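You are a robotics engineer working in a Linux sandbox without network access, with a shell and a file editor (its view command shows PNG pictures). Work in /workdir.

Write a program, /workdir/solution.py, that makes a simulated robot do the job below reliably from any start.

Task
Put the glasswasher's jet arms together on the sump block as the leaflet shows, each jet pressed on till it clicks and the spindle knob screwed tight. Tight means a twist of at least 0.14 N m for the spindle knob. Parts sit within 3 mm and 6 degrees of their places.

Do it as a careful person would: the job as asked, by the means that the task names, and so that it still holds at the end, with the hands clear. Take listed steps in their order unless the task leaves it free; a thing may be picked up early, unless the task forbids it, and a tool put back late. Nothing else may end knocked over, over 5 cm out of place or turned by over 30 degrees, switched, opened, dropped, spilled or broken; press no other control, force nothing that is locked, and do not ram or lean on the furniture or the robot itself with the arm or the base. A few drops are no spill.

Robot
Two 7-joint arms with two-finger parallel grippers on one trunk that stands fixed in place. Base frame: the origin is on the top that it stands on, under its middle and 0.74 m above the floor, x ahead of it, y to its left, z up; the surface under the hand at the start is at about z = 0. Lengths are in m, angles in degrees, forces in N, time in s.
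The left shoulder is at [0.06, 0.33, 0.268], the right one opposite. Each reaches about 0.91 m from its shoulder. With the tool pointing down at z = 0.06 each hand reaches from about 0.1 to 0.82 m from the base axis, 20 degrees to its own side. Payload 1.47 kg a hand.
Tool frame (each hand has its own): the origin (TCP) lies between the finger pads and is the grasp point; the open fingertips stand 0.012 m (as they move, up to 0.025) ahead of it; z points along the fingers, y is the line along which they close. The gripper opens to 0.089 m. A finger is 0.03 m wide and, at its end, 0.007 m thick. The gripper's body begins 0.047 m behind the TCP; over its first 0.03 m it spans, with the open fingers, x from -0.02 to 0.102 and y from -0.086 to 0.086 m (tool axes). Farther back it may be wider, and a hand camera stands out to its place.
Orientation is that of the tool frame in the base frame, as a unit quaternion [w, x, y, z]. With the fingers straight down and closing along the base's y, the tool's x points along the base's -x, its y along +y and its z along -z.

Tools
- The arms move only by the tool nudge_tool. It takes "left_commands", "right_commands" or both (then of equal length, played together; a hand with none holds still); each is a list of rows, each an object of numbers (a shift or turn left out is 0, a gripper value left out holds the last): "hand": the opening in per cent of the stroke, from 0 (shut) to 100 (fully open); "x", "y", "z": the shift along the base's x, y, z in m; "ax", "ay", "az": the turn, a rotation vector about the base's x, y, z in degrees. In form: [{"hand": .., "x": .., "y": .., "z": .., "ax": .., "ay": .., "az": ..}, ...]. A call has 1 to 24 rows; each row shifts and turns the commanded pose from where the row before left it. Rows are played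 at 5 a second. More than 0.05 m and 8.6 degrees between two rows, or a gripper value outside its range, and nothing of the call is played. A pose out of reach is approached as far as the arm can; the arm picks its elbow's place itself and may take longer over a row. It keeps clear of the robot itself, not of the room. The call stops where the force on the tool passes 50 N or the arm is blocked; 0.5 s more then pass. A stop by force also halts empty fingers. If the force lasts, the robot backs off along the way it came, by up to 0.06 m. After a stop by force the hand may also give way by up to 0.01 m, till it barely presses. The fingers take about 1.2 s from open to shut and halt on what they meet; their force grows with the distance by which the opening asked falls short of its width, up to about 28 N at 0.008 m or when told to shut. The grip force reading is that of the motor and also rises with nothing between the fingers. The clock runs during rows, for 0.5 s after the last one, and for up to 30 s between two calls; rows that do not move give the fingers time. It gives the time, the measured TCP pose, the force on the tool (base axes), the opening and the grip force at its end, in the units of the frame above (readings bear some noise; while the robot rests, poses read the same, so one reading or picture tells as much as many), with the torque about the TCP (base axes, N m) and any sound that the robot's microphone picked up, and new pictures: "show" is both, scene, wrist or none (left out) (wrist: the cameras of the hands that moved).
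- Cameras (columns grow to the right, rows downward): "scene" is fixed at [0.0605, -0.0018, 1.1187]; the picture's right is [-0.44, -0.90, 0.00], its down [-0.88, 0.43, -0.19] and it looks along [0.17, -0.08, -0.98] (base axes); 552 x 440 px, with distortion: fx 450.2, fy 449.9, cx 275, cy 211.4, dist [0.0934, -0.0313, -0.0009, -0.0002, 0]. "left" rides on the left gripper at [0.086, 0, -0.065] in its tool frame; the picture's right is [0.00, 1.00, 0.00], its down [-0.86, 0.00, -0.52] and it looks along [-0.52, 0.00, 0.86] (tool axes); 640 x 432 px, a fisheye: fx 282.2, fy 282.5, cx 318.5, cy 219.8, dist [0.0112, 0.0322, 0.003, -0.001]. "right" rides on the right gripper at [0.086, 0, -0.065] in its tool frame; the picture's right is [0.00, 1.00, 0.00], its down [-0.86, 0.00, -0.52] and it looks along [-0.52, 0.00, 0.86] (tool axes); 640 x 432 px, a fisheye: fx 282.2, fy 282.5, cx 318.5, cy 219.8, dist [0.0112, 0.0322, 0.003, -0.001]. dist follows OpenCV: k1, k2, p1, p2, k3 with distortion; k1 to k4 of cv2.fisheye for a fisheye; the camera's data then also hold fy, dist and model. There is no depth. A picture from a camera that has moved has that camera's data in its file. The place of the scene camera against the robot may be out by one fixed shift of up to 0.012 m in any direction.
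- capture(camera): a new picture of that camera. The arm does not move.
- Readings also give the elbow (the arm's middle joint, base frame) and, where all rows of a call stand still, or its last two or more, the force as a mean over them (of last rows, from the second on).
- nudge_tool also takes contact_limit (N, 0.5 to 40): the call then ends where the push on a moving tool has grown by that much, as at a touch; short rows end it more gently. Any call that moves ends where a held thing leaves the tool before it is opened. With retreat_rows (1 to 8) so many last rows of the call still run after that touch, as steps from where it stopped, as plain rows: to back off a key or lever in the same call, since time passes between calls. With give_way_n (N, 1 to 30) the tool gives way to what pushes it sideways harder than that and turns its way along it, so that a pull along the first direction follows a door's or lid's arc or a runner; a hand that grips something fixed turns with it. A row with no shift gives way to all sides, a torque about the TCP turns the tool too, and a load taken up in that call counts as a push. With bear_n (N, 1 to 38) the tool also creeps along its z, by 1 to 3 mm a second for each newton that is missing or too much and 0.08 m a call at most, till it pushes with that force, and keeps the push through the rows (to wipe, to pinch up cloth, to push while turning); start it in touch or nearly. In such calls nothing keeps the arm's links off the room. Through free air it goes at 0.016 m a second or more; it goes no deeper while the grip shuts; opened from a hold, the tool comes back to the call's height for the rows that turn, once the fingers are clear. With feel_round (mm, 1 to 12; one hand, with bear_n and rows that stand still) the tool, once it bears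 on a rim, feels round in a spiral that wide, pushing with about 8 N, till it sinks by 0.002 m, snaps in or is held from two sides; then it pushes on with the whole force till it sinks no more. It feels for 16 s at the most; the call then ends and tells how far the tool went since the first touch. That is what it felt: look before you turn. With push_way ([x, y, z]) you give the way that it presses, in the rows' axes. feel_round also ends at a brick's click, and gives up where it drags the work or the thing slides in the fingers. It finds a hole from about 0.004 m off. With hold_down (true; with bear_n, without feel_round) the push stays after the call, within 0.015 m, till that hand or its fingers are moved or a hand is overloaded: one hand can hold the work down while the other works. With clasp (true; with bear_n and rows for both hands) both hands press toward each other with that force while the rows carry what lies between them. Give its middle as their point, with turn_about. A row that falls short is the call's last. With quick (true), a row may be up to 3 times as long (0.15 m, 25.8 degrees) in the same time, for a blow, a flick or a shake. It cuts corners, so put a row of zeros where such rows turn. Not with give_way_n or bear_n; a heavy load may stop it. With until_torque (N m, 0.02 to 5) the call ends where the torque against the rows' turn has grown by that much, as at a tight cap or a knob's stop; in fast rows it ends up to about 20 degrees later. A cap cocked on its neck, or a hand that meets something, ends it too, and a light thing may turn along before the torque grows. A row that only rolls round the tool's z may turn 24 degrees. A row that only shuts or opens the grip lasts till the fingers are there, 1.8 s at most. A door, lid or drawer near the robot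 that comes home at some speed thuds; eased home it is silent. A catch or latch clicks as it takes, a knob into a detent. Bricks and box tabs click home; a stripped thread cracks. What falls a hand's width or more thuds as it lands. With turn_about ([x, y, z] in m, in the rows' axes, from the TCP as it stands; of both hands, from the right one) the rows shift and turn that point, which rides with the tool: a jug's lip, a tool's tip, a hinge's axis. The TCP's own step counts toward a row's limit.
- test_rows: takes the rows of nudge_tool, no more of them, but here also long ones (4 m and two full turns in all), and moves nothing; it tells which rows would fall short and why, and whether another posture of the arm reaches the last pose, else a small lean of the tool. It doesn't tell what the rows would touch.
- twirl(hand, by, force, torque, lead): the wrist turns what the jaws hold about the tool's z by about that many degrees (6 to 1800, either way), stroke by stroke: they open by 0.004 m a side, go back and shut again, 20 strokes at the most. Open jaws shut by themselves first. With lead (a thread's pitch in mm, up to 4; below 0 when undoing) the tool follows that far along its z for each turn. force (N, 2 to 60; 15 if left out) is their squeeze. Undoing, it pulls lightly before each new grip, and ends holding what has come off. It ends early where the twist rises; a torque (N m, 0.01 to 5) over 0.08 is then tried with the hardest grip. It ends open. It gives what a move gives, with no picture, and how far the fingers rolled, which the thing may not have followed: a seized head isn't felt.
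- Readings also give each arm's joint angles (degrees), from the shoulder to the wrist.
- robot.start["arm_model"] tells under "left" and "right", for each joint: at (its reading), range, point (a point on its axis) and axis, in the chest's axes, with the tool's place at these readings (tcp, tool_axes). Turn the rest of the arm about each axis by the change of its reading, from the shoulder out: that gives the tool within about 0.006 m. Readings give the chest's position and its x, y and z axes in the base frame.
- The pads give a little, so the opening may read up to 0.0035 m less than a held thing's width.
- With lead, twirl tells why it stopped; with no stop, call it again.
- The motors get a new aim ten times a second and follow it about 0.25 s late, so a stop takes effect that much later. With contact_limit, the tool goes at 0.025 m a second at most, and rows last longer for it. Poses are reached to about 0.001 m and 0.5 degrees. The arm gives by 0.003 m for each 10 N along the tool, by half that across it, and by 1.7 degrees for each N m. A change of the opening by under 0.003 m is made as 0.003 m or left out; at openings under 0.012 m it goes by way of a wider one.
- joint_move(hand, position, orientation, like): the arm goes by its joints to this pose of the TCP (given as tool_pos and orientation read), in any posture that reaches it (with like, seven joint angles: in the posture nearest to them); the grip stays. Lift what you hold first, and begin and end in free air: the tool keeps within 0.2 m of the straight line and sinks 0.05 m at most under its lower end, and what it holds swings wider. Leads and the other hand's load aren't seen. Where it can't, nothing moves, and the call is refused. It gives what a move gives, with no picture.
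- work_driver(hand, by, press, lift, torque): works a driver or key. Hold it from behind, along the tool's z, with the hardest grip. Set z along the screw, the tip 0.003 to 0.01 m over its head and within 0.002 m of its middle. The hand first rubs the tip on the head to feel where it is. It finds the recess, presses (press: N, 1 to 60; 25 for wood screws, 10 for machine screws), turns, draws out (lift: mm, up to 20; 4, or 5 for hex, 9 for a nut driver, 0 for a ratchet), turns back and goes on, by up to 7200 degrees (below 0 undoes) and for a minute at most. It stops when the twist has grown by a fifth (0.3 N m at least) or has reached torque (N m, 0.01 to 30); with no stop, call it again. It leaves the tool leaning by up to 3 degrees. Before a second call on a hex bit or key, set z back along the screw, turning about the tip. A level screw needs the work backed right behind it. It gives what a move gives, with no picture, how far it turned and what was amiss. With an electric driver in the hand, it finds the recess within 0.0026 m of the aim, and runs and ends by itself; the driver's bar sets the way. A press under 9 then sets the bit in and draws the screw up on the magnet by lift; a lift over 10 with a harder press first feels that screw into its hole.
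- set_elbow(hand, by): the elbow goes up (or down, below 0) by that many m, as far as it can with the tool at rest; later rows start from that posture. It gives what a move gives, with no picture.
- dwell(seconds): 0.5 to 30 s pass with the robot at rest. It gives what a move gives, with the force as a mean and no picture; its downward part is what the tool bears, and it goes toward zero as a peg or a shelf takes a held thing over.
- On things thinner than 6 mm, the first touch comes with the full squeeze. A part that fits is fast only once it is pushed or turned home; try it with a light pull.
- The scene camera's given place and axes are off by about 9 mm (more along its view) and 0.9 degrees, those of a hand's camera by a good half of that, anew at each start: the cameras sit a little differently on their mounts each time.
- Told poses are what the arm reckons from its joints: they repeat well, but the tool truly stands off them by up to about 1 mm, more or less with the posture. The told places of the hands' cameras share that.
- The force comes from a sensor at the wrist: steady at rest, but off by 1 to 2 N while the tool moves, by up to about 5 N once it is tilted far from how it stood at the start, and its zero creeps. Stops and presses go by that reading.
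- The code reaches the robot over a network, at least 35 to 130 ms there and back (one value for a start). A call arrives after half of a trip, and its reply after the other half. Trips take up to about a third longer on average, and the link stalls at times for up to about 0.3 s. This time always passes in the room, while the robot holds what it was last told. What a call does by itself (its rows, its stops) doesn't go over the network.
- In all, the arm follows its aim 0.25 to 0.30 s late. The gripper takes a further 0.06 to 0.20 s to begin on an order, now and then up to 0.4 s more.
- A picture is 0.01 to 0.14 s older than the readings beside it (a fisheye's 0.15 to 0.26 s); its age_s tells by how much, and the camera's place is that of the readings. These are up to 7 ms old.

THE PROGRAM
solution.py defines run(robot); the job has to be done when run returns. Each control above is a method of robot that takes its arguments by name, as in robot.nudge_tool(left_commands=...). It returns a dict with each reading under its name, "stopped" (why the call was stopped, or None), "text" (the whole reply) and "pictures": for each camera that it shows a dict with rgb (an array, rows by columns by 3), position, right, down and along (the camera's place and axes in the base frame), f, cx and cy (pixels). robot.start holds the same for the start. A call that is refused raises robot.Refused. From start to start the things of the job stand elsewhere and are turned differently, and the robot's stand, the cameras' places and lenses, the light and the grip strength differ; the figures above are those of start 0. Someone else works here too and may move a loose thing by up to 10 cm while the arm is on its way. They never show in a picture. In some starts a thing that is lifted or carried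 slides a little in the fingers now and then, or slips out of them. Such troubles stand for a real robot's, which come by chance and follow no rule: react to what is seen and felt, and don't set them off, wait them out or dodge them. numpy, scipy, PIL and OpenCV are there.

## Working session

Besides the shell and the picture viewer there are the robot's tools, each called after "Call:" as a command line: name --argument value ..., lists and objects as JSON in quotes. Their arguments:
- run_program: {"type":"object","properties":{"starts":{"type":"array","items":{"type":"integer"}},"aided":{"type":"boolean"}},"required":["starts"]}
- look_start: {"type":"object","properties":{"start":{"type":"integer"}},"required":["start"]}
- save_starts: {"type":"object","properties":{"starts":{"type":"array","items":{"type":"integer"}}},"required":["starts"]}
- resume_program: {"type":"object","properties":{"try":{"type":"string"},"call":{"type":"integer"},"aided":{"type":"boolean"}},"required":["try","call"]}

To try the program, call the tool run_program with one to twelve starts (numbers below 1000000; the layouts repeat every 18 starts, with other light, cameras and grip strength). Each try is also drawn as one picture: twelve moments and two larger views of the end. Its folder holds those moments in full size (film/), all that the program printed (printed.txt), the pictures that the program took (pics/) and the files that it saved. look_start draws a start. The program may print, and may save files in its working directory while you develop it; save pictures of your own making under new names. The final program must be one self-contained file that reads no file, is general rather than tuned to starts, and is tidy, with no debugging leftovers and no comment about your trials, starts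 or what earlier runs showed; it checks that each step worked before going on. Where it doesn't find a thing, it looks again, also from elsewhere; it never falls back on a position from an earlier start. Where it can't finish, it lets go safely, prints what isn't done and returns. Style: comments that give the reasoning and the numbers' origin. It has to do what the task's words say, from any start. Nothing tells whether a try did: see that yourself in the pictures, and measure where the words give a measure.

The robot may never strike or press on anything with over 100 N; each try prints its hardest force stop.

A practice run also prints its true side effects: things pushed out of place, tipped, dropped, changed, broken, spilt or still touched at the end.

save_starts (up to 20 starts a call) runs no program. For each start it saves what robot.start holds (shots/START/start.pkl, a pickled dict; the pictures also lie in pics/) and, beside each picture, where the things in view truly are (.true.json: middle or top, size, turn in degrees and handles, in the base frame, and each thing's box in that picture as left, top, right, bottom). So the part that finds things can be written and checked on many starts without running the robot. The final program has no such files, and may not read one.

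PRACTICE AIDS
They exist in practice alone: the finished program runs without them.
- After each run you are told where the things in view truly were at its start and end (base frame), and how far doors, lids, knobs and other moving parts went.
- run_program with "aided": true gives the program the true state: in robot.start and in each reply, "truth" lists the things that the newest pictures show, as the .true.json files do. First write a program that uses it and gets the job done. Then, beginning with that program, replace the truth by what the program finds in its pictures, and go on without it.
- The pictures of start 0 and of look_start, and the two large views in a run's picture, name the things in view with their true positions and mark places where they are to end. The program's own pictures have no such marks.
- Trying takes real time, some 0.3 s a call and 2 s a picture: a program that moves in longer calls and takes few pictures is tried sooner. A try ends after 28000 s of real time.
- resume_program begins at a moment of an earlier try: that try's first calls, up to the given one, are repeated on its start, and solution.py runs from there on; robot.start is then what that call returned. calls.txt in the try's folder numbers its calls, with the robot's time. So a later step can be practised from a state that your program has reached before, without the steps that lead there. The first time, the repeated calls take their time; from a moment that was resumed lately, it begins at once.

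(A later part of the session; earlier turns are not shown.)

```bash
cd /workdir && cat src/c_*.py src/d_*.py
```

```text
# ----------------------------------------------------------------------------------- gripper

STROKE = 0.089


def tip_lead(width):
    """How far the fingertips stand ahead of the TCP.

    Each finger swings on a 55 mm link, which gives the data sheet's 12 mm open and 25 mm at most.
    """
    return math.sqrt(0.055 ** 2 - (width / 2 - 0.009) ** 2) - 0.0297


def gripper_boxes(width):
    """The hand as boxes in the tool frame, each reaching from its front face z back to the wrist.

    Rows are x from, x to, y from, y to, z; sizes as one hand's camera shows the other hand.
    """
    half, tip = width / 2, tip_lead(width)
    finger = [(-0.0165, 0.0165, half, half + 0.007, tip),
              (-0.0165, 0.0165, half, half + 0.014, tip - 0.011),
              (-0.016, 0.016, half, half + 0.028, tip - 0.036),
              (-0.012, 0.012, half, half + 0.042, tip - 0.050),
              (-0.012, 0.012, half, min(half + 0.054, 0.089), tip - 0.060)]
    mirrored = [(x0, x1, -y1, -y0, z) for x0, x1, y0, y1, z in finger]
    body = [(-0.028, 0.028, -0.056, 0.056, -0.046),
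            (-0.039, 0.039, -0.056, 0.056, -0.085),
            (0.0, 0.108, -0.017, 0.017, -0.060),       # the camera on its stalk
            (-0.059, 0.0, -0.022, 0.022, -0.078),      # the small box opposite the camera
            (-0.048, 0.048, -0.048, 0.048, -0.15)]     # the wrist
    return np.array(finger + mirrored + body)


def finger_outline(width):
    """Straight stretches of the fingers' outline against the bench, in the tool frame."""
    stretches = [((-10.0, 0.04, -1.69), (11.0, 0.04, -1.69), 12),       # pad's front edge
                 ((-14.17, 0.04, -5.0), (-14.17, 0.04, -26.0), 12),     # pad's far edge
                 ((16.34, 6.86, -3.0), (16.34, 6.86, -13.0), 8),        # finger's near edge
                 ((16.21, 3.8, -2.85), (16.21, 5.8, -2.85), 3)]         # fingertip
    if width < 0.06:
        stretches.append(((8.31, 13.81, -15.0), (8.31, 13.81, -28.0), 8))  # rib on its back
    tip = vec(0, width / 2, tip_lead(width))
    return join(*(line((tip + np.array(a) / 1000) * side, (tip + np.array(b) / 1000) * side, count)
                  for a, b, count in stretches for side in (vec(1, 1, 1), vec(1, -1, 1))))


# ---------------------------------------------------------------------------------- pictures

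# The hand camera's nominal place and axes (right, down, along) in the tool frame.
CAMERA_PLACE = np.array([0.086, 0.0, -0.065])
CAMERA_AXES = Rotation.from_euler("zy", [90, -31.12], degrees=True).as_matrix()


class View:
    """A hand camera's picture with the pose of the tool that took it."""

    def __init__(self, picture, tool_pos, tool_rot, width, mount):
        self.lens = {key: picture[key] for key in ("f", "fy", "cx", "cy", "dist")}
        self.rgb = cv2.GaussianBlur(picture["rgb"].astype(np.float32), (0, 0), 0.6)
        self.tool_pos, self.tool_rot, self.width = tool_pos, tool_rot, width
        self.screens = []       # things that hide what is behind them
        self.colours = self.unhidden = None
        self.set_mount(mount)

    def set_mount(self, mount):
        """`mount` is the camera's shift (m) and turn (rad) off its nominal place, in its axes."""
        self.pos = self.from_tool(CAMERA_PLACE + CAMERA_AXES @ mount[:3])
        self.rot = self.tool_rot @ CAMERA_AXES @ Rotation.from_rotvec(mount[3:6]).as_matrix()

    def from_tool(self, points):
        return self.tool_pos + points @ self.tool_rot.T

    def past(self, screens):
        """The same picture, for looking at what is not behind these things."""
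        view = copy.copy(self)
        view.screens, view.unhidden = screens, None
        return view

    def project(self, points):
        """Pixels of base-frame points, by OpenCV's fisheye model."""
        x, y, z = np.moveaxis((points - self.pos) @ self.rot, -1, 0)
        radius = np.maximum(np.hypot(x, y), 1e-9)
        angle = np.minimum(np.arctan2(radius, z), 1.6)
        scale = angle * np.polyval([*self.lens["dist"][::-1], 1.0], angle * angle) / radius
        return np.stack([self.lens["cx"] + self.lens["f"] * x * scale,
                         self.lens["cy"] + self.lens["fy"] * y * scale], -1)

    def ray(self, pixels):
        """The directions in the base frame in which pixels look."""
        offset = (pixels - (self.lens["cx"], self.lens["cy"])) / (self.lens["f"], self.lens["fy"])
        bent = angle = np.linalg.norm(offset, axis=-1, keepdims=True)
        for _ in range(8):
            angle = bent / np.polyval([*self.lens["dist"][::-1], 1.0], angle * angle)
        return np.concatenate([unit(offset) * np.sin(angle), np.cos(angle)], -1) @ self.rot.T

    def in_frame(self, pixels):
        """Within the picture and its image circle, whose rim is black from about 325 px on."""
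        rows, columns = self.rgb.shape[:2]
        u, v = pixels[..., 0], pixels[..., 1]
        return ((u > 3) & (u < columns - 4) & (v > 3) & (v < rows - 4)
                & (np.hypot(u - self.lens["cx"], v - self.lens["cy"]) < 315))

    def hidden(self, points, margin=0.001):
        """Which points lie behind the hand's own fingers or body, or behind a screen."""
        tool = Thing("hand", self.tool_pos, self.tool_rot)
        boxes = [(tool, vec(x0, y0, -0.15), vec(x1, y1, z))
                 for x0, x1, y0, y1, z in gripper_boxes(self.width)[:11]]
        behind = np.zeros(points.shape[:-1], bool)
        for frame, low, high in boxes + [(thing, *thing.bounds()) for thing in self.screens]:
            eye = frame.local(self.pos)
            way = frame.local(points) - eye
            way = np.where(np.abs(way) < 1e-9, 1e-9, way)
            first, second = (low - margin - eye) / way, (high + margin - eye) / way
            enter, leave = np.minimum(first, second).max(-1), np.maximum(first, second).min(-1)
            behind |= (enter < leave) & (enter < 1) & (leave > 0)
        return behind

    def sees(self, points):
        return self.in_frame(self.project(points)) & ~self.hidden(points)

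    def open_pixels(self):
        """1 where the picture shows the room, 0 where it shows the hand, a screen or nothing."""
        if self.unhidden is None:
            rows, columns = self.rgb.shape[:2]
            pixels = np.dstack(np.meshgrid(np.arange(1.5, columns, 4), np.arange(1.5, rows, 4)))
            free = self.in_frame(pixels) & ~self.hidden(self.pos + self.ray(pixels), 0.002)
            self.unhidden = cv2.resize(free.astype(np.float32), (columns, rows))
        return self.unhidden

    def sample(self, pixels, image=None, how=cv2.INTER_LINEAR):
        image = self.rgb if image is None else image
        rows = pixels.reshape(-1, pixels.shape[-2], 2).astype(np.float32)
        values = cv2.remap(image, rows, None, how, borderMode=cv2.BORDER_REPLICATE)
        return values.reshape(pixels.shape[:-1] + image.shape[2:])


# Edges of a model are arrays of shape (n, 2, 3): a point on an edge and a second one 0.1 mm
# further along it, so that moving or projecting the array takes the edge's direction along.

def join(*edges):
    return np.concatenate(edges)


def line(start, end, count):
    points = np.linspace(start, end, count)
    return np.stack([points, points + 1e-4 * unit(np.subtract(end, start))], 1)


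def arc(radius, z, start=0.0, span=360.0, count=36):
    angles = np.radians(start + span * (np.arange(count) + 0.5) / count)
    angles = np.stack([angles, angles + 1e-4 / radius], 1)
    return np.stack([radius * np.cos(angles), radius * np.sin(angles), np.full_like(angles, z)], -1)


def across(view, edges):
    """Where edges lie in the picture, and the direction across them."""
    pixels = view.project(edges)
    along = unit(pixels[..., 1, :] - pixels[..., 0, :])
    return pixels[..., 0, :], np.stack([along[..., 1], -along[..., 0]], -1)


def edge_contrast(view, edges):
    """Relative change of colour over 2 px across each edge; edges may have leading axes."""
    pixels, normals = across(view, edges)
    a, b = view.sample(pixels + normals), view.sample(pixels - normals)
    return np.linalg.norm(a - b, axis=-1) / (np.linalg.norm(a + b, axis=-1) / 2 + 20)


def nearest_edges(view, edges, reach):
    """Looks up to `reach` px across each model edge for the picture's edge, to a fraction of a px.

    Gives the pixels, the normals and which of them showed an edge at all.
    """
    pixels, normals = across(view, edges)
    steps = np.arange(-reach - 0.75, reach + 0.8, 0.25)
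    colours = view.sample(pixels[:, None] + steps[:, None] * normals[:, None], how=cv2.INTER_CUBIC)
    slope = np.linalg.norm(colours[:, 4:] - colours[:, :-4], axis=-1)
    left, middle, right = slope[:, :-2], slope[:, 1:-1], slope[:, 2:]
    steps = steps[3:-3]
    peaks = middle * ((middle >= left) & (middle > right)) / (1 + (steps / reach) ** 2)
    pick = np.arange(len(edges)), peaks.argmax(1)
    bend = np.minimum(left[pick] - 2 * middle[pick] + right[pick], -1e-6)
    offset = steps[pick[1]] + 0.25 * np.clip((left[pick] - right[pick]) / (2 * bend), -1, 1)
    # Grain alone makes slopes of up to about 3 grey levels a pixel.
    return pixels + offset[:, None] * normals, normals, peaks[pick] > 3.5


def best_guess(views, model, guesses):
    """Of the guessed parameters, those whose edges show the most contrast."""
    scores = np.zeros(len(guesses))
    for view in views:
        edges = np.array([model(view, guess) for guess in guesses])
        pixels = view.project(edges[..., 0, :])
        # The cap and the root keep a few glaring edges from outvoting many faint ones.
        contrast = np.sqrt(np.minimum(edge_contrast(view, edges), 0.25))
        shown = view.sample(pixels, view.open_pixels()) > 0.9
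        if shown.any():
            scores += np.where(shown, contrast, contrast[shown].mean()).sum(1)
    return np.array(guesses[scores.argmax()], float)


def fit_edges(views, model, start, spread, reaches=(3.0, 1.5, 1.0), occluded=True):
    """Adjusts the parameters of `model(view, parameters)` till its edges lie on the pictures'.

    `spread` tells how far each parameter may be expected to lie from `start`. Gives the
    parameters, how many edges were found within 0.7 px, and how many were in sight.
    """
    start, spread = np.array(start, float), np.array(spread, float)
    values = start.copy()
    for reach in reaches:
        matches, shown_count = [], 0
        for view in views:
            edges = model(view, values)
            shown = view.sees(edges[:, 0]) if occluded else np.ones(len(edges), bool)
            pixels, normals, found = nearest_edges(view, edges, reach)
            keep = shown & found
            matches.append((view, keep, pixels[keep], normals[keep]))
            shown_count += shown.sum()
        if sum(keep.sum() for _, keep, _, _ in matches) < 2 * len(values) + 4:
            return values, 0, shown_count

        def misses(trial):
            points = [model(view, trial)[keep, 0] for view, keep, _, _ in matches]
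            return np.concatenate([((view.project(at) - pixels) * normals).sum(1) for at, (
                view, _, pixels, normals) in zip(points, matches)])

        def cost(steps):
            # A good edge is found to about 0.2 px, which sets the weight of the expectation.
            return np.r_[misses(start + steps * spread), 0.2 * steps / np.hypot(1, steps / 3) ** 0.5]

        steps = least_squares(cost, (values - start) / spread, loss="cauchy", f_scale=0.25 * reach,
                              max_nfev=12).x
        values = start + steps * spread
    return values, (np.abs(misses(values)) < 0.7).sum(), shown_count


def calibrate(views):
    """Finds how a hand camera really sits on its mount, from the fingers in its pictures.

    The fingers are the one thing whose place in the tool frame is known exactly, and they stand
    just where the camera has to be right. Pictures at several openings fix all six freedoms.
    """
    # The mount may be out by 2 cm, so first try shifts on a grid of 1.5 x 1.5 x 3 mm.
    shifts = np.mgrid[-0.018:0.0181:0.0015, -0.018:0.0181:0.0015, -0.024:0.0241:0.003]
    shifts = shifts.reshape(3, -1).T
    scores = np.zeros(len(shifts))
    for view in views:
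        view.set_mount(np.zeros(6))
        edges = view.from_tool(finger_outline(view.width)[::2])
        pixels, normals = across(view, edges[None] - (shifts @ view.rot.T)[:, None, None])
        grey = cv2.GaussianBlur(np.log(view.rgb.mean(2) + 10), (0, 0), 1.5)
        a, b = view.sample(pixels + 3 * normals, grey), view.sample(pixels - 3 * normals, grey)
        # Fingers are black: an edge counts the more, the darker its dark side is.
        dark = np.minimum(a, b) < np.percentile(grey[grey > math.log(14)], 25)
        scores += (np.minimum(np.abs(a - b), 0.6) * dark).sum(1)

    def model(view, mount):
        view.set_mount(mount)
        return view.from_tool(finger_outline(view.width))

    # The camera's axes are good to about 0.4 degrees (0.007 rad).
    return fit_edges(views, model, vec(shifts[scores.argmax()], 0, 0, 0),
                     [0.003] * 3 + [0.007] * 3, reaches=(5.0, 3.0, 1.5, 1.0), occluded=False)[0]
```

```bash
cd /workdir && cat src/e_*.py src/f_*.py
```

```text
# ------------------------------------------------------------------------ what things look like

def turned_edges(profile, bore, eye):
    """The edges of a turned part that show from `eye`, both in the part's own frame."""
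    radii, heights = np.array(profile, float).T / 1000
    edges = [arc(radius, z) for radius, z in zip(radii, heights)]
    if bore > 0.003:
        edges += [arc(bore, heights[-1], count=20), arc(bore, heights[0], count=20)]
    for r0, z0, r1, z1 in zip(radii, heights, radii[1:], heights[1:]):
        if z1 > z0:
            # The line of sight grazes a cone's flank this far round from the eye's side.
            cosine = (r0 + (r1 - r0) * (eye[2] - z0) / (z1 - z0)) / max(apart(eye, (0, 0)), 1e-6)
            for side in (-1, 1) if abs(cosine) < 1 else ():
                way = heading(bearing(eye) + side * math.degrees(math.acos(cosine)))
                flank = line(r0 * way + z0 * UP, r1 * way + z1 * UP, 3 + int((z1 - z0) / 0.003))
                edges.append(flank[1:-1])
    edges = join(*edges)
    # An edge is hidden if the way from it to the eye runs through the part.
    way = edges[:, :1] + np.linspace(0.001, 0.06, 40)[:, None] * unit(eye - edges[:, :1])
    radius, z = np.hypot(way[..., 0], way[..., 1]), way[..., 2]
    solid = ((z > heights[0]) & (z < heights[-1]) & (radius > bore)
             & (radius < np.interp(z, heights, radii) - 1e-4))
    return edges[~solid.any(1)]


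def arm_edges(kind):
    """The outline of a jet arm's top face, with its bore and the tops of its nipples."""
    z, (inner, outer) = kind.height, kind.half_widths
    root = math.sqrt(kind.radius ** 2 - inner ** 2)
    bulge = math.degrees(math.acos(inner / kind.radius)) - 8
    edges = [arc(kind.bore, z, count=24)]
    for a in (-1, 1):
        edges.append(arc(kind.radius, z, 90 * a - bulge, 2 * bulge, 8))
        edges.append(line(vec(a * kind.reach, -0.6 * outer, z), vec(a * kind.reach, 0.6 * outer, z), 5))
        edges += [line(vec(a * root, b * inner, z), vec(a * kind.reach, b * outer, z), 24)[1:-1]
                  for b in (-1, 1)]
        edges += [arc(kind.nipple_radius, z + NIPPLE_HEIGHT, count=10) + vec(a * x, 0, 0)
                  for x in kind.nipples]
    return join(*edges)


def nipple_edges(arm, x, view):
    """One nipple and the stretch of the arm's outline next to it."""
    kind, at = arm.kind, vec(x, 0, 0)
    profile = [(1000 * kind.nipple_radius, 1000 * z) for z in (kind.height, kind.height + NIPPLE_HEIGHT)]
    outline = arm_edges(kind)
    outline = outline[(np.abs(outline[:, 0, 0] - x) < 0.025) & (outline[:, 0, 2] < kind.height + 0.001)]
    return join(outline, turned_edges(profile, 0, arm.local(view.pos) - at) + at)


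def block_edges():
    corners = [vec(a * BLOCK_HALF[0], b * BLOCK_HALF[1], BLOCK_TOP)
               for a, b in ((1, 1), (-1, 1), (-1, -1), (1, -1))]
    sides = [line(a, b, 26)[1:-1] for a, b in zip(corners, corners[1:] + corners[:1])]
    return join(*sides, *(arc(radius, BLOCK_TOP) + vec(x, 0, 0) for x, radius in WELLS.values()))


def spindle_edges(block, view):
    """The spindle's thread and the shoulder under it."""
    edges = turned_edges(((6, 124),) + SPINDLE_PROFILE[3:], 0, block.local(view.pos))
    return edges[edges[:, 0, 2] > 0.125]


def edges_of(thing, view):
    eye = thing.local(view.pos)
    if isinstance(thing.kind, Round):
        return turned_edges(thing.kind.profile, thing.kind.bore, eye)
    if isinstance(thing.kind, JetArm):
        return arm_edges(thing.kind)
    return join(block_edges(), turned_edges(SPINDLE_PROFILE, 0, eye))


def fit_thing(views, thing, spread, search=(), axes=np.eye(3), edges=edges_of):
    """Moves a thing's model till it fits the pictures; gives the thing so moved and the fit's worth,
    which is the share of its edges in sight that were found.

    `spread` holds the expected error of its shift along `axes` (m) and of its turn about them
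    (degrees), 0 where it is fixed. `search` lists (index, range, step) to be tried as well.
    """
    spread = np.array(spread, float)
    free = spread > 0
    own = {view: edges(thing, view) for view in views}

    def moved(values):
        change = np.zeros(6)
        change[free] = values
        spin = Rotation.from_rotvec(axes @ change[3:], degrees=True).as_matrix()
        return Thing(thing.kind, thing.pos + axes @ change[:3], spin @ thing.rot)

    def model(view, values):
        return moved(values).carry(own[view])

    values, found, shown = fit_edges(views, model, np.zeros(free.sum()), spread[free])
    if search:
        grids = np.meshgrid(*(np.arange(-span, span + step / 2, step) for _, span, step in search))
        guesses = np.zeros((grids[0].size, 6))
        for (index, _, _), grid in zip(search, grids):
            guesses[:, index] = grid.ravel()
        rival = fit_edges(views, model, best_guess(views, model, guesses[:, free]), spread[free])
        # Among many guesses one may fit by chance, so it has to be clearly better.
        if rival[1] > found + 0.1 * shown:
            values, found, shown = rival[0], rival[1], max(shown, rival[2])
    return moved(values), found / max(shown, 10)


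def ramp(value, low, high):
    return np.clip((value - low) / (high - low), 0, 1)


def colour_maps(view):
    """For each colour, how much each pixel is of it (0 to 1).

    Colours are taken as log ratios to the bench's green in the same picture, which cancels
    exposure and colour cast. Against the bench, grey things come out 0.3 less green than red.
    """
    if view.colours is None:
        logs = np.log(view.rgb + 6)
        ahead = view.pos + view.rot[:, 2] * view.pos[2]
        spots = np.mgrid[-0.25:0.25:0.01, -0.25:0.25:0.01, 0:1].reshape(3, -1).T + ahead * (1, 1, 0)
        samples = view.sample(view.project(spots[view.sees(spots)]), logs)
        greenness = samples[:, 1] - samples[:, 0]
        bench = np.median(samples[greenness > np.percentile(greenness, 85) - 0.12], 0)
        red, green, blue = np.moveaxis(logs - bench, -1, 0)
        over_red, over_blue = green - red, green - blue
        grey = ramp(-over_red, 0.10, 0.20) * ramp(-over_red, -0.75, -0.55) * ramp(
            -np.abs(over_blue), -0.40, -0.25)
        mat = ramp(-np.abs(over_red), -0.20, -0.12) * ramp(-np.abs(over_blue), -0.22, -0.14)
        lit = (mat * ramp(green, -1.0, -0.75)).astype(np.float32)
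        # Black plastic is glossy and mirrors the green, so it is told by being darker than the
        # bench right around it.
        shade = green - cv2.blur(lit * green, (61, 61)) / (cv2.blur(lit, (61, 61)) + 0.02)
        dull = ramp(-np.abs(over_red + 0.1), -0.45, -0.30) * ramp(-np.abs(over_blue), -0.35, -0.22)
        view.colours = {
            "bench": lit,
            "grey": grey,
            "blue": ramp(-over_blue, 0.22, 0.42),
            "red": ramp(-over_red, 0.70, 1.00) * ramp(-over_blue, -0.75, -0.50),
            "yellow": ramp(over_blue, 0.45, 0.75) * ramp(-over_red, 0.20, 0.35),
            "green": ramp(over_blue, 0.18, 0.32) * ramp(over_red, 0.10, 0.25),
            "white": grey * ramp(green, 0.10, 0.30),
            "black": np.maximum(dull * ramp(-shade, 0.40, 0.60), grey * ramp(-shade, 0.15, 0.30))}
    return view.colours


# ------------------------------------------------------------------------------ finding things

# Plans of the bench cover what the hands can reach, in cells of 3 mm.
CELL = 0.003
PLAN = np.moveaxis(np.mgrid[-0.06:0.84:CELL, -0.99:0.90:CELL], 0, -1)


def plan_of(views, z, colours):
    """The named colours on the level z as seen from above, nearer cameras counting for more."""
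    points = np.dstack([PLAN, np.full(PLAN.shape[:2], z)])
    sums, total = np.zeros((len(colours),) + PLAN.shape[:2], np.float32), 1e-6
    for view in views:
        pixels = view.project(points)
        weight = (view.sample(pixels, view.open_pixels()) * view.in_frame(pixels)
                  * (view.pos[2] / np.linalg.norm(points - view.pos, axis=-1)) ** 4)
        total = total + weight
        for layer, colour in zip(sums, colours):
            layer += weight * view.sample(pixels, colour_maps(view)[colour])
    return sums / total


def best_match(layers, pattern, radius, yaws):
    """Lays a pattern on a plan at every place and yaw; gives the best place, yaw and score.

    `pattern(x, y)` lists (layer, region, weight); the score is the weighted mean of the regions.
    """
    cells = int(radius / CELL)
    x, y = np.mgrid[-cells:cells + 1, -cells:cells + 1] * CELL
    best = (None, None, -1.0)
    for yaw in yaws:
        c, s = heading(yaw)[:2]
        score = sum(weight * cv2.filter2D(layers[layer], -1, (region / region.sum()).astype(np.float32),
                                          borderType=cv2.BORDER_CONSTANT)
                    for layer, region, weight in pattern(c * x + s * y, c * y - s * x))
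        cell = np.unravel_index(score.argmax(), score.shape)
        if score[cell] > best[2]:
            best = (vec(PLAN[cell], 0), yaw, float(score[cell]))
    return best


def find_block(views):
    def pattern(x, y):
        out = np.maximum(np.abs(x) - BLOCK_HALF[0], np.abs(y) - BLOCK_HALF[1])
        return [(0, (out < 0) & (out > -0.02), 0.5), (1, (out > 0.004) & (out < 0.025), 0.5)]

    pos, yaw, score = best_match(plan_of(views, BLOCK_TOP, ("grey", "bench")), pattern, 0.16,
                                 range(0, 180, 3))
    if score < 0.6:
        return None
    # Only its two unlike wells tell the block's ends apart.
    close = sorted(views, key=lambda view: not view.sees(pos[None])[0] or apart(view.pos, pos))[:4]
    fits = [fit_thing(close, standing("block", pos, yaw + half_turn), (0.003, 0.003, 0, 0, 0, 2),
                      ((0, 0.006, 0.002), (1, 0.006, 0.002), (5, 3, 1))) for half_turn in (0, 180)]
    return max(fits, key=lambda fit: fit[1])[0]


def find_leaflet(views):
    """Its front foot: a pale strip with bench before it and on both sides."""
    def pattern(x, y):
        beside = np.abs(y) - LEAFLET_WIDTH / 2
        strip = (x > 0) & (x < 0.03)
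        return [(0, strip & (beside < 0), 0.35), (1, (x < 0) & (x > -0.03) & (beside < 0), 0.35),
                (1, strip & (beside > 0) & (beside < 0.03), 0.3)]

    pos, yaw, score = best_match(plan_of(views, 0.002, ("grey", "bench")), pattern, 0.25,
                                 np.arange(-30, 31, 1.5))
    return standing("leaflet", pos, yaw) if score > 0.6 else None


def find_bench(views):
    """The bench top's far end and its two sides, where walls may stand."""
    top = plan_of(views, 0.0, ("bench",))[0] > 0.5
    rows = np.flatnonzero(top.sum(1) * CELL > 0.15)
    columns = np.flatnonzero(top.sum(0) * CELL > 0.15)
    return PLAN[rows[-1], 0, 0], PLAN[0, columns[0], 1], PLAN[0, columns[-1], 1]


def find_jet_arm(views, kind):
    def pattern(x, y):
        beside = np.abs(y) - np.interp(np.abs(x), (0, kind.reach), kind.half_widths)
        beyond = np.abs(x) - kind.reach
        return [(0, (beside < -0.002) & (beyond < 0), 0.4),
                (1, (beside > 0.003) & (beside < 0.012) & (beyond < 0), 0.3),
                (2, (beside < -0.002) & (beyond > 0) & (beyond < CAP_LENGTH), 0.3)]

    layers = plan_of(views, kind.height - 0.002, ("grey", "bench", kind.colour))
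    pos, yaw, score = best_match(layers, pattern, 0.15, range(0, 180, 2))
    if score < 0.62:
        return None
    close = sorted(views, key=lambda view: not view.sees(pos[None])[0] or apart(view.pos, pos))[:3]
    return fit_thing(close, standing(kind, pos, yaw), (0.003, 0.003, 0, 0, 0, 2),
                     ((0, 0.004, 0.002), (1, 0.004, 0.002), (5, 2, 1)))[0]


def coloured_rims(kind):
    """Points round the stretch of a part that has its colour: of the filter, only the collar."""
    profile = kind.profile[2:] if kind is FILTER else kind.profile
    return join(*(arc(radius / 1000, z / 1000, count=16)[:, 0] for radius, z in profile))


def likeness(view, thing):
    """How well a patch of the part's colour fills just the part's outline; None if out of sight."""
    rims = thing.carry(coloured_rims(thing.kind))
    if view.sees(rims).mean() < 0.9:
        return None
    pixels = view.project(rims)
    pad = 4 + int(0.006 * view.lens["f"] / np.linalg.norm(thing.pos - view.pos))
    corner = np.maximum(pixels.min(0).astype(int) - pad - 1, 0)
    end = pixels.max(0).astype(int) + pad + 2
    window = np.s_[corner[1]:end[1], corner[0]:end[0]]
    colour, bench = (colour_maps(view)[name][window] for name in (thing.kind.colour, "bench"))

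    def filled(outline):
        mask = np.zeros(colour.shape, np.uint8)
        corners = cv2.convexHull(np.round((outline - corner) * 16).astype(np.int32))
        return cv2.fillConvexPoly(mask, corners, 1, cv2.LINE_8, 4)

    inside = filled(pixels)
    away = cv2.distanceTransform(1 - inside, cv2.DIST_L2, 3)
    around = (away > 1.5) & (away <= pad)
    inside = cv2.erode(inside, np.ones((2, 2), np.uint8))
    if thing.kind in (RING, FILTER):
        inside &= 1 - filled(view.project(thing.carry(arc(thing.kind.bore, thing.kind.height)[:, 0])))
    if not inside.any() or not around.any():
        return None
    # The bench around it tells a real part from its drawing in the leaflet.
    return (colour[inside > 0].mean() * max(1 - 2.5 * colour[around].mean(), 0)
            * ramp(bench[around].mean(), 0.0, 0.35))


def patches(view, kind):
    """Where parts of this kind would stand if the patches of their colour were such parts."""
    mask = (colour_maps(view)[kind.colour] * view.open_pixels() > 0.5).astype(np.uint8)
    count, _, boxes, middles = cv2.connectedComponentsWithStats(mask)
    level = coloured_rims(kind)[:, 2].mean()
    for box, middle in zip(boxes[1:], middles[1:]):
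        way = view.ray(middle)
        if way[2] < -0.3:
            distance = (level - view.pos[2]) / way[2]
            size = max(box[2:4]) * distance / view.lens["f"]
            if 1.2 * kind.radius < size < 1.5 * math.hypot(2 * kind.radius, kind.height):
                yield (view.pos + distance * way) * (1, 1, 0)


def find_round(views, kind, taken=()):
    """Upright parts of this kind on the bench, the likeliest first, clear of the `taken` things."""
    rated = []
    for pos in (pos for view in views for pos in patches(view, kind)):
        thing = standing(kind, pos)
        if any(covers(other, pos) for other in taken):
            continue
        scores = [score for view in views if apart(view.pos, pos) < 1.8 * view.pos[2]
                  and (score := likeness(view, thing)) is not None]
        if scores:
            # Other things hide a part from some sides, so the better half of the views decides.
            rated.append((np.mean(sorted(scores)[len(scores) // 2:]), thing))
    found = []
    for score, thing in sorted(rated, key=lambda pair: -pair[0]):
        if score > 0.4 and all(apart(thing.pos, other.pos) > 1.7 * kind.radius for _, other in found):
            found.append((score, thing))
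    return found


def covers(thing, pos):
    """Whether a place on the bench is taken up by that thing."""
    x, y, _ = thing.local(pos)
    if isinstance(thing.kind, Round):
        return math.hypot(x, y) < thing.kind.radius + 0.005
    if isinstance(thing.kind, JetArm):
        return abs(x) < thing.kind.reach + CAP_LENGTH + 0.008 and abs(y) < thing.kind.radius
    if thing.kind == "leaflet":
        return x > 0 and abs(y) < LEAFLET_WIDTH / 2 + 0.005
    return abs(x) < BLOCK_HALF[0] + 0.01 and abs(y) < BLOCK_HALF[1] + 0.01
```

```bash
cd /workdir && cat src/g_*.py src/h_*.py
```

```text
# ------------------------------------------------------------------------------------- hands

class Kinematics:
    """One arm's joints, from the model that the robot gives at the start."""

    def __init__(self, start, side):
        model = start["arm_model"][side]
        axes, origin = np.array(start["chest axes"], float).T, np.array(start["chest position"])
        self.at, self.limits = np.radians(model["at"]), np.radians(model["range"])
        self.points = np.array(model["point"]) @ axes.T + origin
        self.axes = unit(np.array(model["axis"]) @ axes.T)
        self.tcp = axes @ model["tcp"] + origin
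        self.tool = Rotation.from_matrix(axes @ np.array(model["tool_axes"]).T).as_matrix()
        self.shoulder = self.points[1]

    def forward(self, joints):
        """The tool's place and axes, and each joint's point and axis."""
        rot, shift, points, axes = np.eye(3), np.zeros(3), [], []
        turns = Rotation.from_rotvec(self.axes * (joints - self.at)[:, None]).as_matrix()
        for point, axis, turned in zip(self.points, self.axes, turns):
            points.append(rot @ point + shift)
            axes.append(rot @ axis)
            rot = rot @ turned
            shift = points[-1] - rot @ point
        return rot @ self.tcp + shift, rot @ self.tool, np.array(points), np.array(axes)

    def drift(self, joints):
        """How far the tool is pushed sideways for each mm that a push from below lifts it.

        It is the joints that give. Taken as equal springs they overstate the drift by about half.
        """
        tcp, _, points, axes = self.forward(joints)
        slopes = np.cross(axes, tcp - points)
        give = slopes.T @ slopes[:, 2]
        return 0.65 * vec(give[:2], 0) / give[2]

    def solve(self, pos, rot):
        """Joint angles for a pose, with the elbow above the arm as its own control likes it."""
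        joints = np.radians([0.0, -20, 0, 130, 0, 65, 0])
        swing = bearing(pos - self.shoulder) - bearing(self.forward(joints)[0] - self.shoulder)
        joints[0] = math.radians(wrap(swing)) * np.sign(self.axes[0, 2])
        _, tool, _, axes = self.forward(joints)
        joints[6] = np.clip(Rotation.from_matrix(rot @ tool.T).as_rotvec() @ axes[6], -3, 3)
        # Near the end of the wrist's roll the arm would make up for it by swinging its elbow.
        low, high = self.limits.T + np.outer((1, -1), np.radians([4, 4, 4, 3, 4, 4, 18]))
        for _ in range(30):
            tcp, tool, points, axes = self.forward(joints)
            miss = np.r_[pos - tcp, 0.2 * Rotation.from_matrix(rot @ tool.T).as_rotvec()]
            if np.linalg.norm(miss) < 2e-4:
                upright = (np.abs(joints[[2, 4]]) < math.radians(45)).all()
                return joints if upright and (joints > low).all() and (joints < high).all() else None
            slopes = np.vstack([np.cross(axes, tcp - points).T, 0.2 * axes.T])
            step = slopes.T @ np.linalg.solve(slopes @ slopes.T + 1e-4 * np.eye(6), miss)
            joints = joints + step * min(1, 0.3 / np.abs(step).max())
        return None


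class Hand:
    """An arm with its gripper and camera."""

    def __init__(self, robot, side):
        self.robot, self.side = robot, side
        self.arm = Kinematics(robot.start, side)
        self.mount = np.zeros(6)
        self.load = None        # what it holds, as a Thing in the tool frame
        self.heard = ""
        self.note(robot.start)
        self.aim = self.pos, self.rot       # the commanded pose, to which rows are added

    def note(self, reply):
        self.reply = reply
        self.pos = np.array(reply[self.side + "_tool_pos"])
        w, x, y, z = reply[self.side + "_orientation"]
        self.rot = Rotation.from_quat([x, y, z, w]).as_matrix()
        self.width = reply[self.side + "_width"]
        self.force = np.array(reply[self.side + "_contact_force"])
        self.joints = np.radians(reply[self.side + "_joint angles"])
        self.heard += str(reply.get("heard", ""))
        return reply

    def check_grip(self):
        # The pads give, so a held thing reads up to 3.5 mm narrower than it is.
        if self.load and self.width < 2 * self.load.kind.radius - 0.005:
            name, self.load = self.load.kind.name, None
            raise Trouble(f"the {name} is no longer between the fingers")

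    def play(self, rows, **options):
        """Plays rows; tells whether they ran to their end."""
        for first in range(0, len(rows), 24):
            commands = {self.side + "_commands": rows[first:first + 24]}
            reply = self.note(self.robot.nudge_tool(**commands, **options))
            stopped = reply["stopped"] or "out of reach" in reply["text"]
            if stopped or "bear_n" in options:
                self.aim = self.pos, self.rot
            self.check_grip()
            if stopped:
                return False
        return True

    def rows(self, *poses, step=0.04):
        """Rows in straight lines through the poses, within the limits of 0.05 m and 8.6 degrees."""
        rows, here = [], self.aim
        for pos, rot in poses:
            shift = pos - here[0]
            spin = Rotation.from_matrix(rot @ here[1].T).as_rotvec(degrees=True)
            count = math.ceil(max(np.linalg.norm(shift) / step, np.linalg.norm(spin) / 8, 1e-6))
            rows += [dict(zip(("x", "y", "z", "ax", "ay", "az"),
                              (vec(shift, spin) / count).tolist()))] * count
            here = pos, rot
        return rows

    def reaches(self, *poses):
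        """Whether the robot itself would follow straight lines through the poses."""
        rows = self.rows(*poses, step=0.3)[:24]
        return "fall short" not in self.robot.test_rows(**{self.side + "_commands": rows})["text"]

    def try_move(self, pos, rot=None, step=0.04, **options):
        pose = pos, self.aim[1] if rot is None else rot
        rows = self.rows(pose, step=step)
        self.aim = pose
        return self.play(rows, **options)

    def move(self, pos, rot=None):
        if not self.try_move(pos, rot) and np.linalg.norm(self.pos - pos) > 0.003:
            raise Trouble(f"the {self.side} hand was held up on its way")

    def lower(self, depth, force, step=0.04):
        """Goes straight down by `depth`, or till it meets that force."""
        return self.try_move(self.aim[0] - depth * UP, step=step, contact_limit=force)

    def press_home(self, force):
        """Presses straight down till something snaps, or with that force; tells whether it snapped.

        Left to itself the arm would drift outward as it gives and drag the work along. So it goes
        in steps of 3 mm, about 4 N each, and aims as far inward as it has been made to drift.
        """
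        start, drift, idle = self.aim[0], self.arm.drift(self.joints), self.force[2]
        for depth in np.arange(0.003, 0.06, 0.003):
            if "snap" in self.heard or self.force[2] - idle > force:
                break
            aim = start - depth * UP
            if not self.try_move(aim - drift * (self.pos[2] - aim[2] - 0.001)):
                break
        # The arm is wound up like a spring, and would jump down if the fingers opened now.
        self.try_move(vec(start[:2], self.pos[2] + 0.002))
        return "snap" in self.heard

    def twirl(self, torque, lead):
        """Screws on what it holds for up to a minute; tells whether that torque was reached."""
        reply = self.note(self.robot.twirl(hand=self.side, by=1800, force=20, torque=torque, lead=lead))
        self.aim, self.load = (self.pos, self.rot), None
        return "torque asked" in str(reply["stopped"])

    def set_opening(self, width):
        self.play([{"hand": float(np.clip(100 * width / STROKE, 0, 100))}])

    def swing(self, joints):
        """Goes to a posture by the joints; tells whether it got there."""
        pos, rot = self.arm.forward(joints)[:2]
        x, y, z, w = Rotation.from_matrix(rot).as_quat().tolist()
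        try:
            stopped = self.note(self.robot.joint_move(
                hand=self.side, position=pos.tolist(), orientation=[w, x, y, z],
                like=np.degrees(joints).tolist()))["stopped"]
        except self.robot.Refused:
            return False
        self.aim = (self.pos, self.rot) if stopped else (pos, rot)
        self.check_grip()
        return not stopped

    def look(self):
        # A still row first, since the fisheye's picture is up to 0.26 s old.
        self.play([{}])
        picture = self.robot.capture(camera=self.side)["pictures"][self.side]
        return View(picture, self.pos, self.rot, self.width, self.mount)

    def held(self):
        """Its load in the base frame."""
        return Thing(self.load.kind, self.pos + self.rot @ self.load.pos, self.rot @ self.load.rot)

    def hold(self, thing):
        self.load = thing.seen_from(self.pos, self.rot)


# ---------------------------------------------------------------------------- keeping clear
# What is in the way is kept as balls, rows of (x, y, z, radius); most are bare points.

def balls(points, radius=0.0):
    points = np.reshape(points, (-1, 3))
    return np.c_[points, np.full(len(points), radius)]


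def surface(thing):
    """Points on a thing, close enough together that no finger gets between them."""
    kind = thing.kind
    if isinstance(kind, Round):
        radii, heights = np.array(kind.profile, float).T / 1000
        levels = np.union1d(heights, np.arange(0, kind.height, 0.012))
        edges = join(*(arc(np.interp(z, heights, radii), z, count=24) for z in levels))
    elif isinstance(kind, JetArm):
        tip = vec(kind.reach + CAP_LENGTH, kind.half_widths[1], kind.height)
        edges = join(arm_edges(kind), *(line(tip * (a, -1, 1), tip * (a, 1, 1), 5) for a in (-1, 1)))
    elif kind == "block":
        edges = join(block_edges(), block_edges() * (1.06, 1.11, 0.15), arc(0.021, BOSS_TOP),
                     *(arc(0.006, z, count=8) for z in np.arange(SPINDLE_TOP, BOSS_TOP, -0.01)))
    else:
        half = vec(0, LEAFLET_WIDTH / 2, 0)
        slope = np.linspace(vec(0, 0, 0.004), vec(LEAFLET_DEPTH, 0, LEAFLET_HEIGHT), 40)
        edges = join(*(line(at - half, at + half, 36) for at in slope))
    return balls(thing.carry(edges[:, 0]))


def fixtures(hands, bench):
    """The walls at the bench's edges, the camera mast and the arms' own bases."""
    far, right, left = bench
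    corners = [vec(-0.1, right, 0), vec(far, right, 0), vec(far, left, 0), vec(-0.1, left, 0)]
    found = [balls(line(a + z * UP, b + z * UP, int(apart(a, b) / 0.025))[:, 0])
             for a, b in zip(corners, corners[1:]) for z in np.arange(0.02, 0.7, 0.04)]
    # Sizes as the hand cameras show them: (foot radius, foot height, radius, height).
    posts = [(np.zeros(3), 0.05, 0.05, 0.035, 0.8)]
    posts += [(hand.arm.shoulder * (1, 1, 0), 0.064, 0.008, 0.047, 0.3) for hand in hands]
    for pos, foot, foot_height, radius, height in posts:
        found += [balls(pos + arc(foot, foot_height, count=60)[:, 0]),
                  balls(pos + np.arange(0, height, 0.02)[:, None] * UP, radius)]
    return np.vstack(found)


def load_box(load):
    points = surface(load)[:, :3]
    low, high = points.min(0), points.max(0)
    return [(low[0], high[0], low[1], high[1], high[2])]


def clearance(obstacles, pos, rot, boxes):
    """The least distance between boxes in the tool frame and the obstacles, up to 5 cm."""
    local = (obstacles[:, :3] - pos) @ rot
    # Even at travel height the gripper ends 0.45 m up; what is higher only matters to the arm.
    near = (np.abs(local[:, :2]) < 0.25).all(1) & (obstacles[:, 2] < 0.45)
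    x, y, z = local[near].T[:, :, None]
    x0, x1, y0, y1, front = np.transpose(boxes)
    gaps = np.maximum([np.maximum(x0 - x, x - x1), np.maximum(y0 - y, y - y1), z - front], 0)
    return (np.linalg.norm(gaps, axis=0) - obstacles[near, 3:]).min(initial=0.05)


def links(arm, joints):
    """Balls along an arm from its elbow to its wrist; its tubes and joints are 0.11 m thick."""
    points = arm.forward(joints)[2]
    return balls([np.linspace(points[a], points[b], 6) for a, b in ((3, 5), (5, 6))], 0.055)


def arm_clearance(obstacles, arm, joints):
    high = obstacles[obstacles[:, 2] > 0.1]
    own = links(arm, joints)
    gaps = np.linalg.norm(high[:, None, :3] - own[:, :3], axis=-1) - high[:, 3:] - own[:, 3]
    # The arm is bound to stand close to its own base, and keeps clear of that by itself.
    return gaps[np.hypot(*(high[:, :2] - arm.shoulder[:2]).T) > 0.01].min()


def parking(hand, walls=None):
    """Joints that fold an arm away, as far to its own side as the walls allow, if they are known."""
    for swing in (10,) if walls is None else (65, 50, 35, 20, 10):
        yaw = swing if hand.side == "left" else -swing
        pos, rot = vec(hand.arm.shoulder[:2], 0.33) + 0.27 * heading(yaw), pointing_down(yaw + 180)
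        if swing == 10 or clearance(walls, pos, rot, gripper_boxes(STROKE)) > 0.03:
            return hand.arm.solve(pos, rot)


def resting_arm(arm, joints):
    """An arm as an obstacle to the other one, with its gripper and camera."""
    pos, rot = arm.forward(joints)[:2]
    gripper = [pos + rot @ vec(x, 0, z) for x, z in ((0, -0.02), (0, -0.1), (0.06, -0.08))]
    return np.vstack([links(arm, joints), balls(gripper, 0.075)])


def lowest(pos, rot, boxes):
    """The height of the boxes' lowest corner."""
    x0, x1, y0, y1, front = np.transpose(boxes)
    corners = np.array([(x, y, front) for x in (x0, x1) for y in (y0, y1)])
    return pos[2] + np.einsum("i,cib->cb", rot[2], corners).min()


# A swing by the joints may sink 5 cm; from this height it still clears the spindle with the
# longest load. The lower ones are for the edge of an arm's reach.
TRAVEL_HEIGHTS = (0.29, 0.25, 0.22)


@dataclass
class Approach:
    """A way for a hand to come straight along its own axis down to a pose."""
    hand: Hand
    pos: np.ndarray
    rot: np.ndarray
    posture: np.ndarray     # the joints at travel height
    opening: float

    def back(self, rise):
        """The place on the way in that lies so much higher."""
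        return self.pos + self.rot[:, 2] * rise / self.rot[2, 2]


def posture_over(arm, pos, rot):
    """The joints that hold the tool at travel height, drawn back along its axis from a pose."""
    for height in TRAVEL_HEIGHTS:
        joints = arm.solve(pos + rot[:, 2] * (height - pos[2]) / rot[2, 2], rot)
        if joints is not None:
            return joints
    return None


def approaches(hand, poses, opening, obstacles, least=0.002):
    """The poses that a hand can come down to with this opening, the best first.

    `poses` are (place, axes, penalty); a penalty of 1 weighs as much as 1 mm less room.
    """
    rated, boxes = [], gripper_boxes(opening)
    for pos, rot, penalty in poses:
        # The wrist is in the middle of its range when the camera looks back at the shoulder.
        roll = abs(wrap(yaw_of(rot) - bearing(hand.arm.shoulder - pos)))
        if roll < 165 and apart(pos, hand.arm.shoulder) < 0.85 and lowest(pos, rot, boxes[10:]) > 0.01:
            room = clearance(obstacles, pos, rot, boxes)
            if room >= least:
                rated.append((penalty + roll / 60 - 1000 * min(room, 0.012), pos, rot))
    for _, pos, rot in sorted(rated, key=lambda entry: entry[0]):
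        joints = hand.arm.solve(pos, rot)
        if joints is not None and arm_clearance(obstacles, hand.arm, joints) > 0.005:
            posture = posture_over(hand.arm, pos, rot)
            if posture is not None and arm_clearance(obstacles, hand.arm, posture) > 0.005:
                yield Approach(hand, pos, rot, posture, opening)


def grip_pose(part, yaw, lean=0.0):
    """Where the tool has to stand to hold a part by its sides."""
    rot = pointing_down(yaw, lean)
    # A leaning finger comes down on one corner, so the part is taken nearer to that corner.
    offset = 0.014 * np.clip(lean / 35, -1, 1)
    rise = part.kind.grip + (0.0165 - abs(offset)) * abs(math.sin(math.radians(lean)))
    return part.pos + rise * UP - rot @ vec(offset, 0, tip_lead(2 * part.kind.radius)), rot


def tool_pose(load, pos, yaw):
    """Where the tool has to stand for its load to stand upright at a place."""
    rot = turn("z", yaw) @ load.rot.T
    return pos - rot @ load.pos, rot


def load_of(kind, lean):
    """How a part will sit in a hand that takes it with this lean."""
    part = standing(kind, (0, 0, 0))
    return part.seen_from(*grip_pose(part, 0, lean))
```

```bash
cd /workdir && cat src/i_*.py
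```

```text
# ----------------------------------------------------------------------- the leaflet's steps

@dataclass(frozen=True, eq=False)
class Step:
    """One part to be fitted, `x` along the thing that takes it and with its foot on `level`."""
    kind: object
    x: float
    level: float
    yaw: float = 0.0        # against the block
    arm: "Step" = None      # for a jet, the step that mounts its arm

    @property
    def entry(self):
        """The height at which its foot first meets what takes it."""
        if self.arm:
            return self.level + NIPPLE_HEIGHT
        return BLOCK_TOP if self.kind in WELLS else SPINDLE_TOP

    @property
    def release(self):
        """The height of its foot when it is let go.

        Below 0.088 the gripper's body would land on the spindle, so from there a part slides down.
        """
        return self.level if self.x else max(self.level, 0.088)


def jet_steps(kind, arm):
    return [Step(kind, side * x, arm.level + arm.kind.height, arm=arm)
            for x in arm.kind.nipples for side in (1, -1)]


# Each level on the spindle is the one below plus the height of the part on it.
WASH = Step(WASH_ARM, 0, 0.075)
RINSE = Step(RINSE_ARM, 0, 0.117, yaw=90)
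STEPS = [Step(PIPE, WELLS[PIPE][0], WELL_FLOOR), Step(FILTER, WELLS[FILTER][0], WELL_FLOOR),
         Step(RING, 0, BOSS_TOP), WASH, *jet_steps(BLUE_JET, WASH), Step(SPACER, 0, 0.095),
         RINSE, *jet_steps(RED_JET, RINSE), Step(RING, 0, 0.131), Step(KNOB, 0, SHOULDER_TOP)]

# A lean lets a hand reach nearer to its shoulder or farther from it. At 33 degrees its camera
# all but touches the bench. Parts are only fitted with a slight one, and the knob with none.
LEANS = (0, 8, -8, 15, -15, 22, -22, 28, 33)
FITTING_LEANS = LEANS[:5]


def strain(hand, pos, lean=0):
    """How awkward a place is for a hand, which is at its best upright and 0.4 m from its shoulder."""
    reach = np.linalg.norm((pos - hand.arm.shoulder)[..., :2], axis=-1)
    return np.maximum(np.abs(reach - 0.4), 0.1) + abs(lean) / 30


class Scene:
    """What is known of the bench, and the ways in which the hands can work on it."""

    def __init__(self, hands):
        self.hands = hands
        self.block = self.leaflet = self.fixed = None
        self.parked = {hand: parking(hand) for hand in hands}
        self.loose = []
        self.done = []          # the steps whose parts are on the block
        self.barred = set()     # (step, hand, lean in steps of 8 degrees) that the robot refused
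        self.turned = {WASH: 0.0, RINSE: 0.0}       # how far each arm has turned off its place

    def seat(self, step):
        """A step's part as it sits once it is fitted."""
        base = self.seat(step.arm) if step.arm else self.block
        return standing(step.kind, vec(base.carry(vec(step.x, 0, 0))[:2], step.level),
                        base.yaw + step.yaw + self.turned.get(step, 0))

    def fitted(self, but=None):
        return [self.seat(step) for step in self.done if step is not but]

    def spindle(self):
        return standing(SPINDLE, self.block.pos)

    def needed(self, kind):
        return kind.count - sum(step.kind is kind for step in self.done)

    def missing(self):
        return [kind for kind in (WASH_ARM, RINSE_ARM) + ROUND_KINDS
                if len(self.parts(kind)) < self.needed(kind)]

    def parts(self, kind):
        return [part for part in self.loose if part.kind is kind]

    def other(self, hand):
        return self.hands[hand is self.hands[0]]

    def obstacles(self, hand, part=None, step=None):
        """All that is in a hand's way, but for that loose part and the part of that step."""
        things = [self.block] + [thing for thing in self.loose if thing is not part]
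        idle = self.other(hand)
        return np.vstack([self.fixed, resting_arm(idle.arm, self.parked[idle])]
                         + [surface(thing) for thing in things + self.fitted(step)])

    def find_all(self, views):
        """Takes in a round of pictures; tells whether they show the block and the leaflet."""
        views = [view.past(self.fitted()) for view in views]
        block, leaflet = find_block(views), find_leaflet(views) or self.leaflet
        if not block or not leaflet:
            return False
        self.block, self.leaflet = block, leaflet
        self.fixed = np.vstack([fixtures(self.hands, find_bench(views)), surface(leaflet)])
        self.parked = {hand: parking(hand, self.fixed) for hand in self.hands}
        self.find_loose([view.past([block] + self.fitted()) for view in views])
        return True

    def find_loose(self, views):
        arms = [find_jet_arm(views, kind) for kind in (WASH_ARM, RINSE_ARM) if self.needed(kind)]
        self.loose = [arm for arm in arms if arm]
        taken = [thing for thing in (self.block, self.leaflet, *self.loose) if thing]
        rated = [pair for kind in ROUND_KINDS if self.needed(kind)
                 for pair in find_round(views, kind, taken)]
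        # The pipe and the knob are both black, so the best matches of all kinds choose first.
        for _, part in sorted(rated, key=lambda pair: -pair[0]):
            if (len(self.parts(part.kind)) < self.needed(part.kind)
                    and not any(covers(other, part.pos) for other in self.loose)):
                self.loose.append(part)

    def ways_to_pick(self, part, hand, lean, also=()):
        obstacles = np.vstack([self.obstacles(hand, part), *also])
        yaws = range(0, 360, 10) if isinstance(part.kind, Round) else (part.yaw, part.yaw + 180)
        poses = [(*grip_pose(part, yaw, lean), 0) for yaw in yaws]
        # A part is found to within a millimetre, so a tight spot may be entered with 3 mm a side.
        for gap in (0.006, 0.003):
            yield from approaches(hand, poses, 2 * (part.kind.radius + gap), obstacles)

    def ways_to_seat(self, step, hand, load):
        seat = self.seat(step)
        foot, poses = vec(seat.pos[:2], step.release), []
        for turned in (0, 180) if isinstance(step.kind, JetArm) else range(0, 360, 10):
            # A jet is best held with the fingers on either side of its arm, away from the others.
            penalty = abs(wrap(turned, 180)) / 10 if step.arm else 0
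            poses.append((*tool_pose(load, foot, seat.yaw + turned), penalty))
        return approaches(hand, poses, 2 * step.kind.radius + 0.011,
                          self.obstacles(hand, step=step.arm))

    def holds_for(self, step):
        """The hands and leans with which a step's part could be fitted."""
        return [(hand, lean) for lean in ((0,) if step.kind is KNOB else FITTING_LEANS)
                for hand in self.hands if (step, hand, round(lean / 8)) not in self.barred
                and any(self.ways_to_seat(step, hand, load_of(step.kind, lean)))]

    def ways_to_straddle(self, step):
        """Ways down with a finger on either side of a mounted arm's end, where it ought to be."""
        kind, hub, yaw = step.kind, self.seat(step).pos, self.block.yaw + step.yaw
        along = kind.reach - 0.03
        off = along * math.radians(abs(self.turned[step]))
        opening = min(kind.width_at(along) + 2 * (off + 0.01), STROKE)
        ends = [standing(kind, hub + along * heading(way), way) for way in (yaw, yaw + 180)]
        for hand, end, lean in sorted(product(self.hands, ends, FITTING_LEANS),
                                      key=lambda entry: strain(entry[0], entry[1].pos, entry[2])):
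            # With the camera facing the hub, the picture shows the whole arm and the block.
            poses = [(*grip_pose(end, end.yaw + 180, lean), 0), (*grip_pose(end, end.yaw, lean), 5)]
            yield from approaches(hand, poses, opening, self.obstacles(hand, step=step))

    def ways_to_set_down(self, hand, load, holds):
        """Ways to free places from which one of the `holds` could take the load up again."""
        kind, obstacles = load.kind, self.obstacles(hand)
        low = obstacles[obstacles[:, 2] < 0.2]
        places = np.mgrid[0.12:0.6:0.03, -0.6:0.6:0.03, 0:1].reshape(3, -1).T
        room = np.array([(np.hypot(*(low[:, :2] - place[:2]).T) - low[:, 3]).min() for place in places])
        # The jet arms will sweep 0.14 m round the spindle; a hand needs 5 cm more to come down.
        room = np.minimum(room, np.linalg.norm(places - self.block.pos, axis=1) - 0.15)
        effort = strain(hand, places) + np.min([strain(taker, places, lean) for taker, lean in holds], 0)
        for index in np.argsort(0.2 * effort - np.minimum(room, 0.08))[:60]:
            place, yaws = places[index], range(0, 360, 15)
            if room[index] < kind.radius + 0.015 or covers(self.leaflet, place):
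                continue
            poses = [(*tool_pose(load, place, yaw), 0) for yaw in yaws]
            for way in approaches(hand, poses, 2 * kind.radius + 0.011, obstacles, 0.006):
                part = Thing(kind, place, way.rot @ load.rot)
                if (clearance(obstacles, way.pos, way.rot, load_box(load)) > 0.02
                        and any(any(self.ways_to_pick(part, *hold)) for hold in holds)):
                    yield way
                    break

    def in_the_way(self, step):
        """Loose parts that no hand could come down on once this step's arm is on the spindle."""
        seat = self.seat(step)
        # The arm turns a few degrees as it is worked on, and its jets stand on top of it.
        arm = [surface(standing(step.kind, seat.pos + rise * UP, seat.yaw + turned))
               for turned in (-8, 0, 8) for rise in (0, 0.012)]
        return [part for part in self.loose if part.kind is not step.kind
                and apart(part.pos, seat.pos) < 0.25
                and not any(any(self.ways_to_pick(part, hand, lean, arm))
                            for lean in LEANS[:3] for hand in self.hands)]
```

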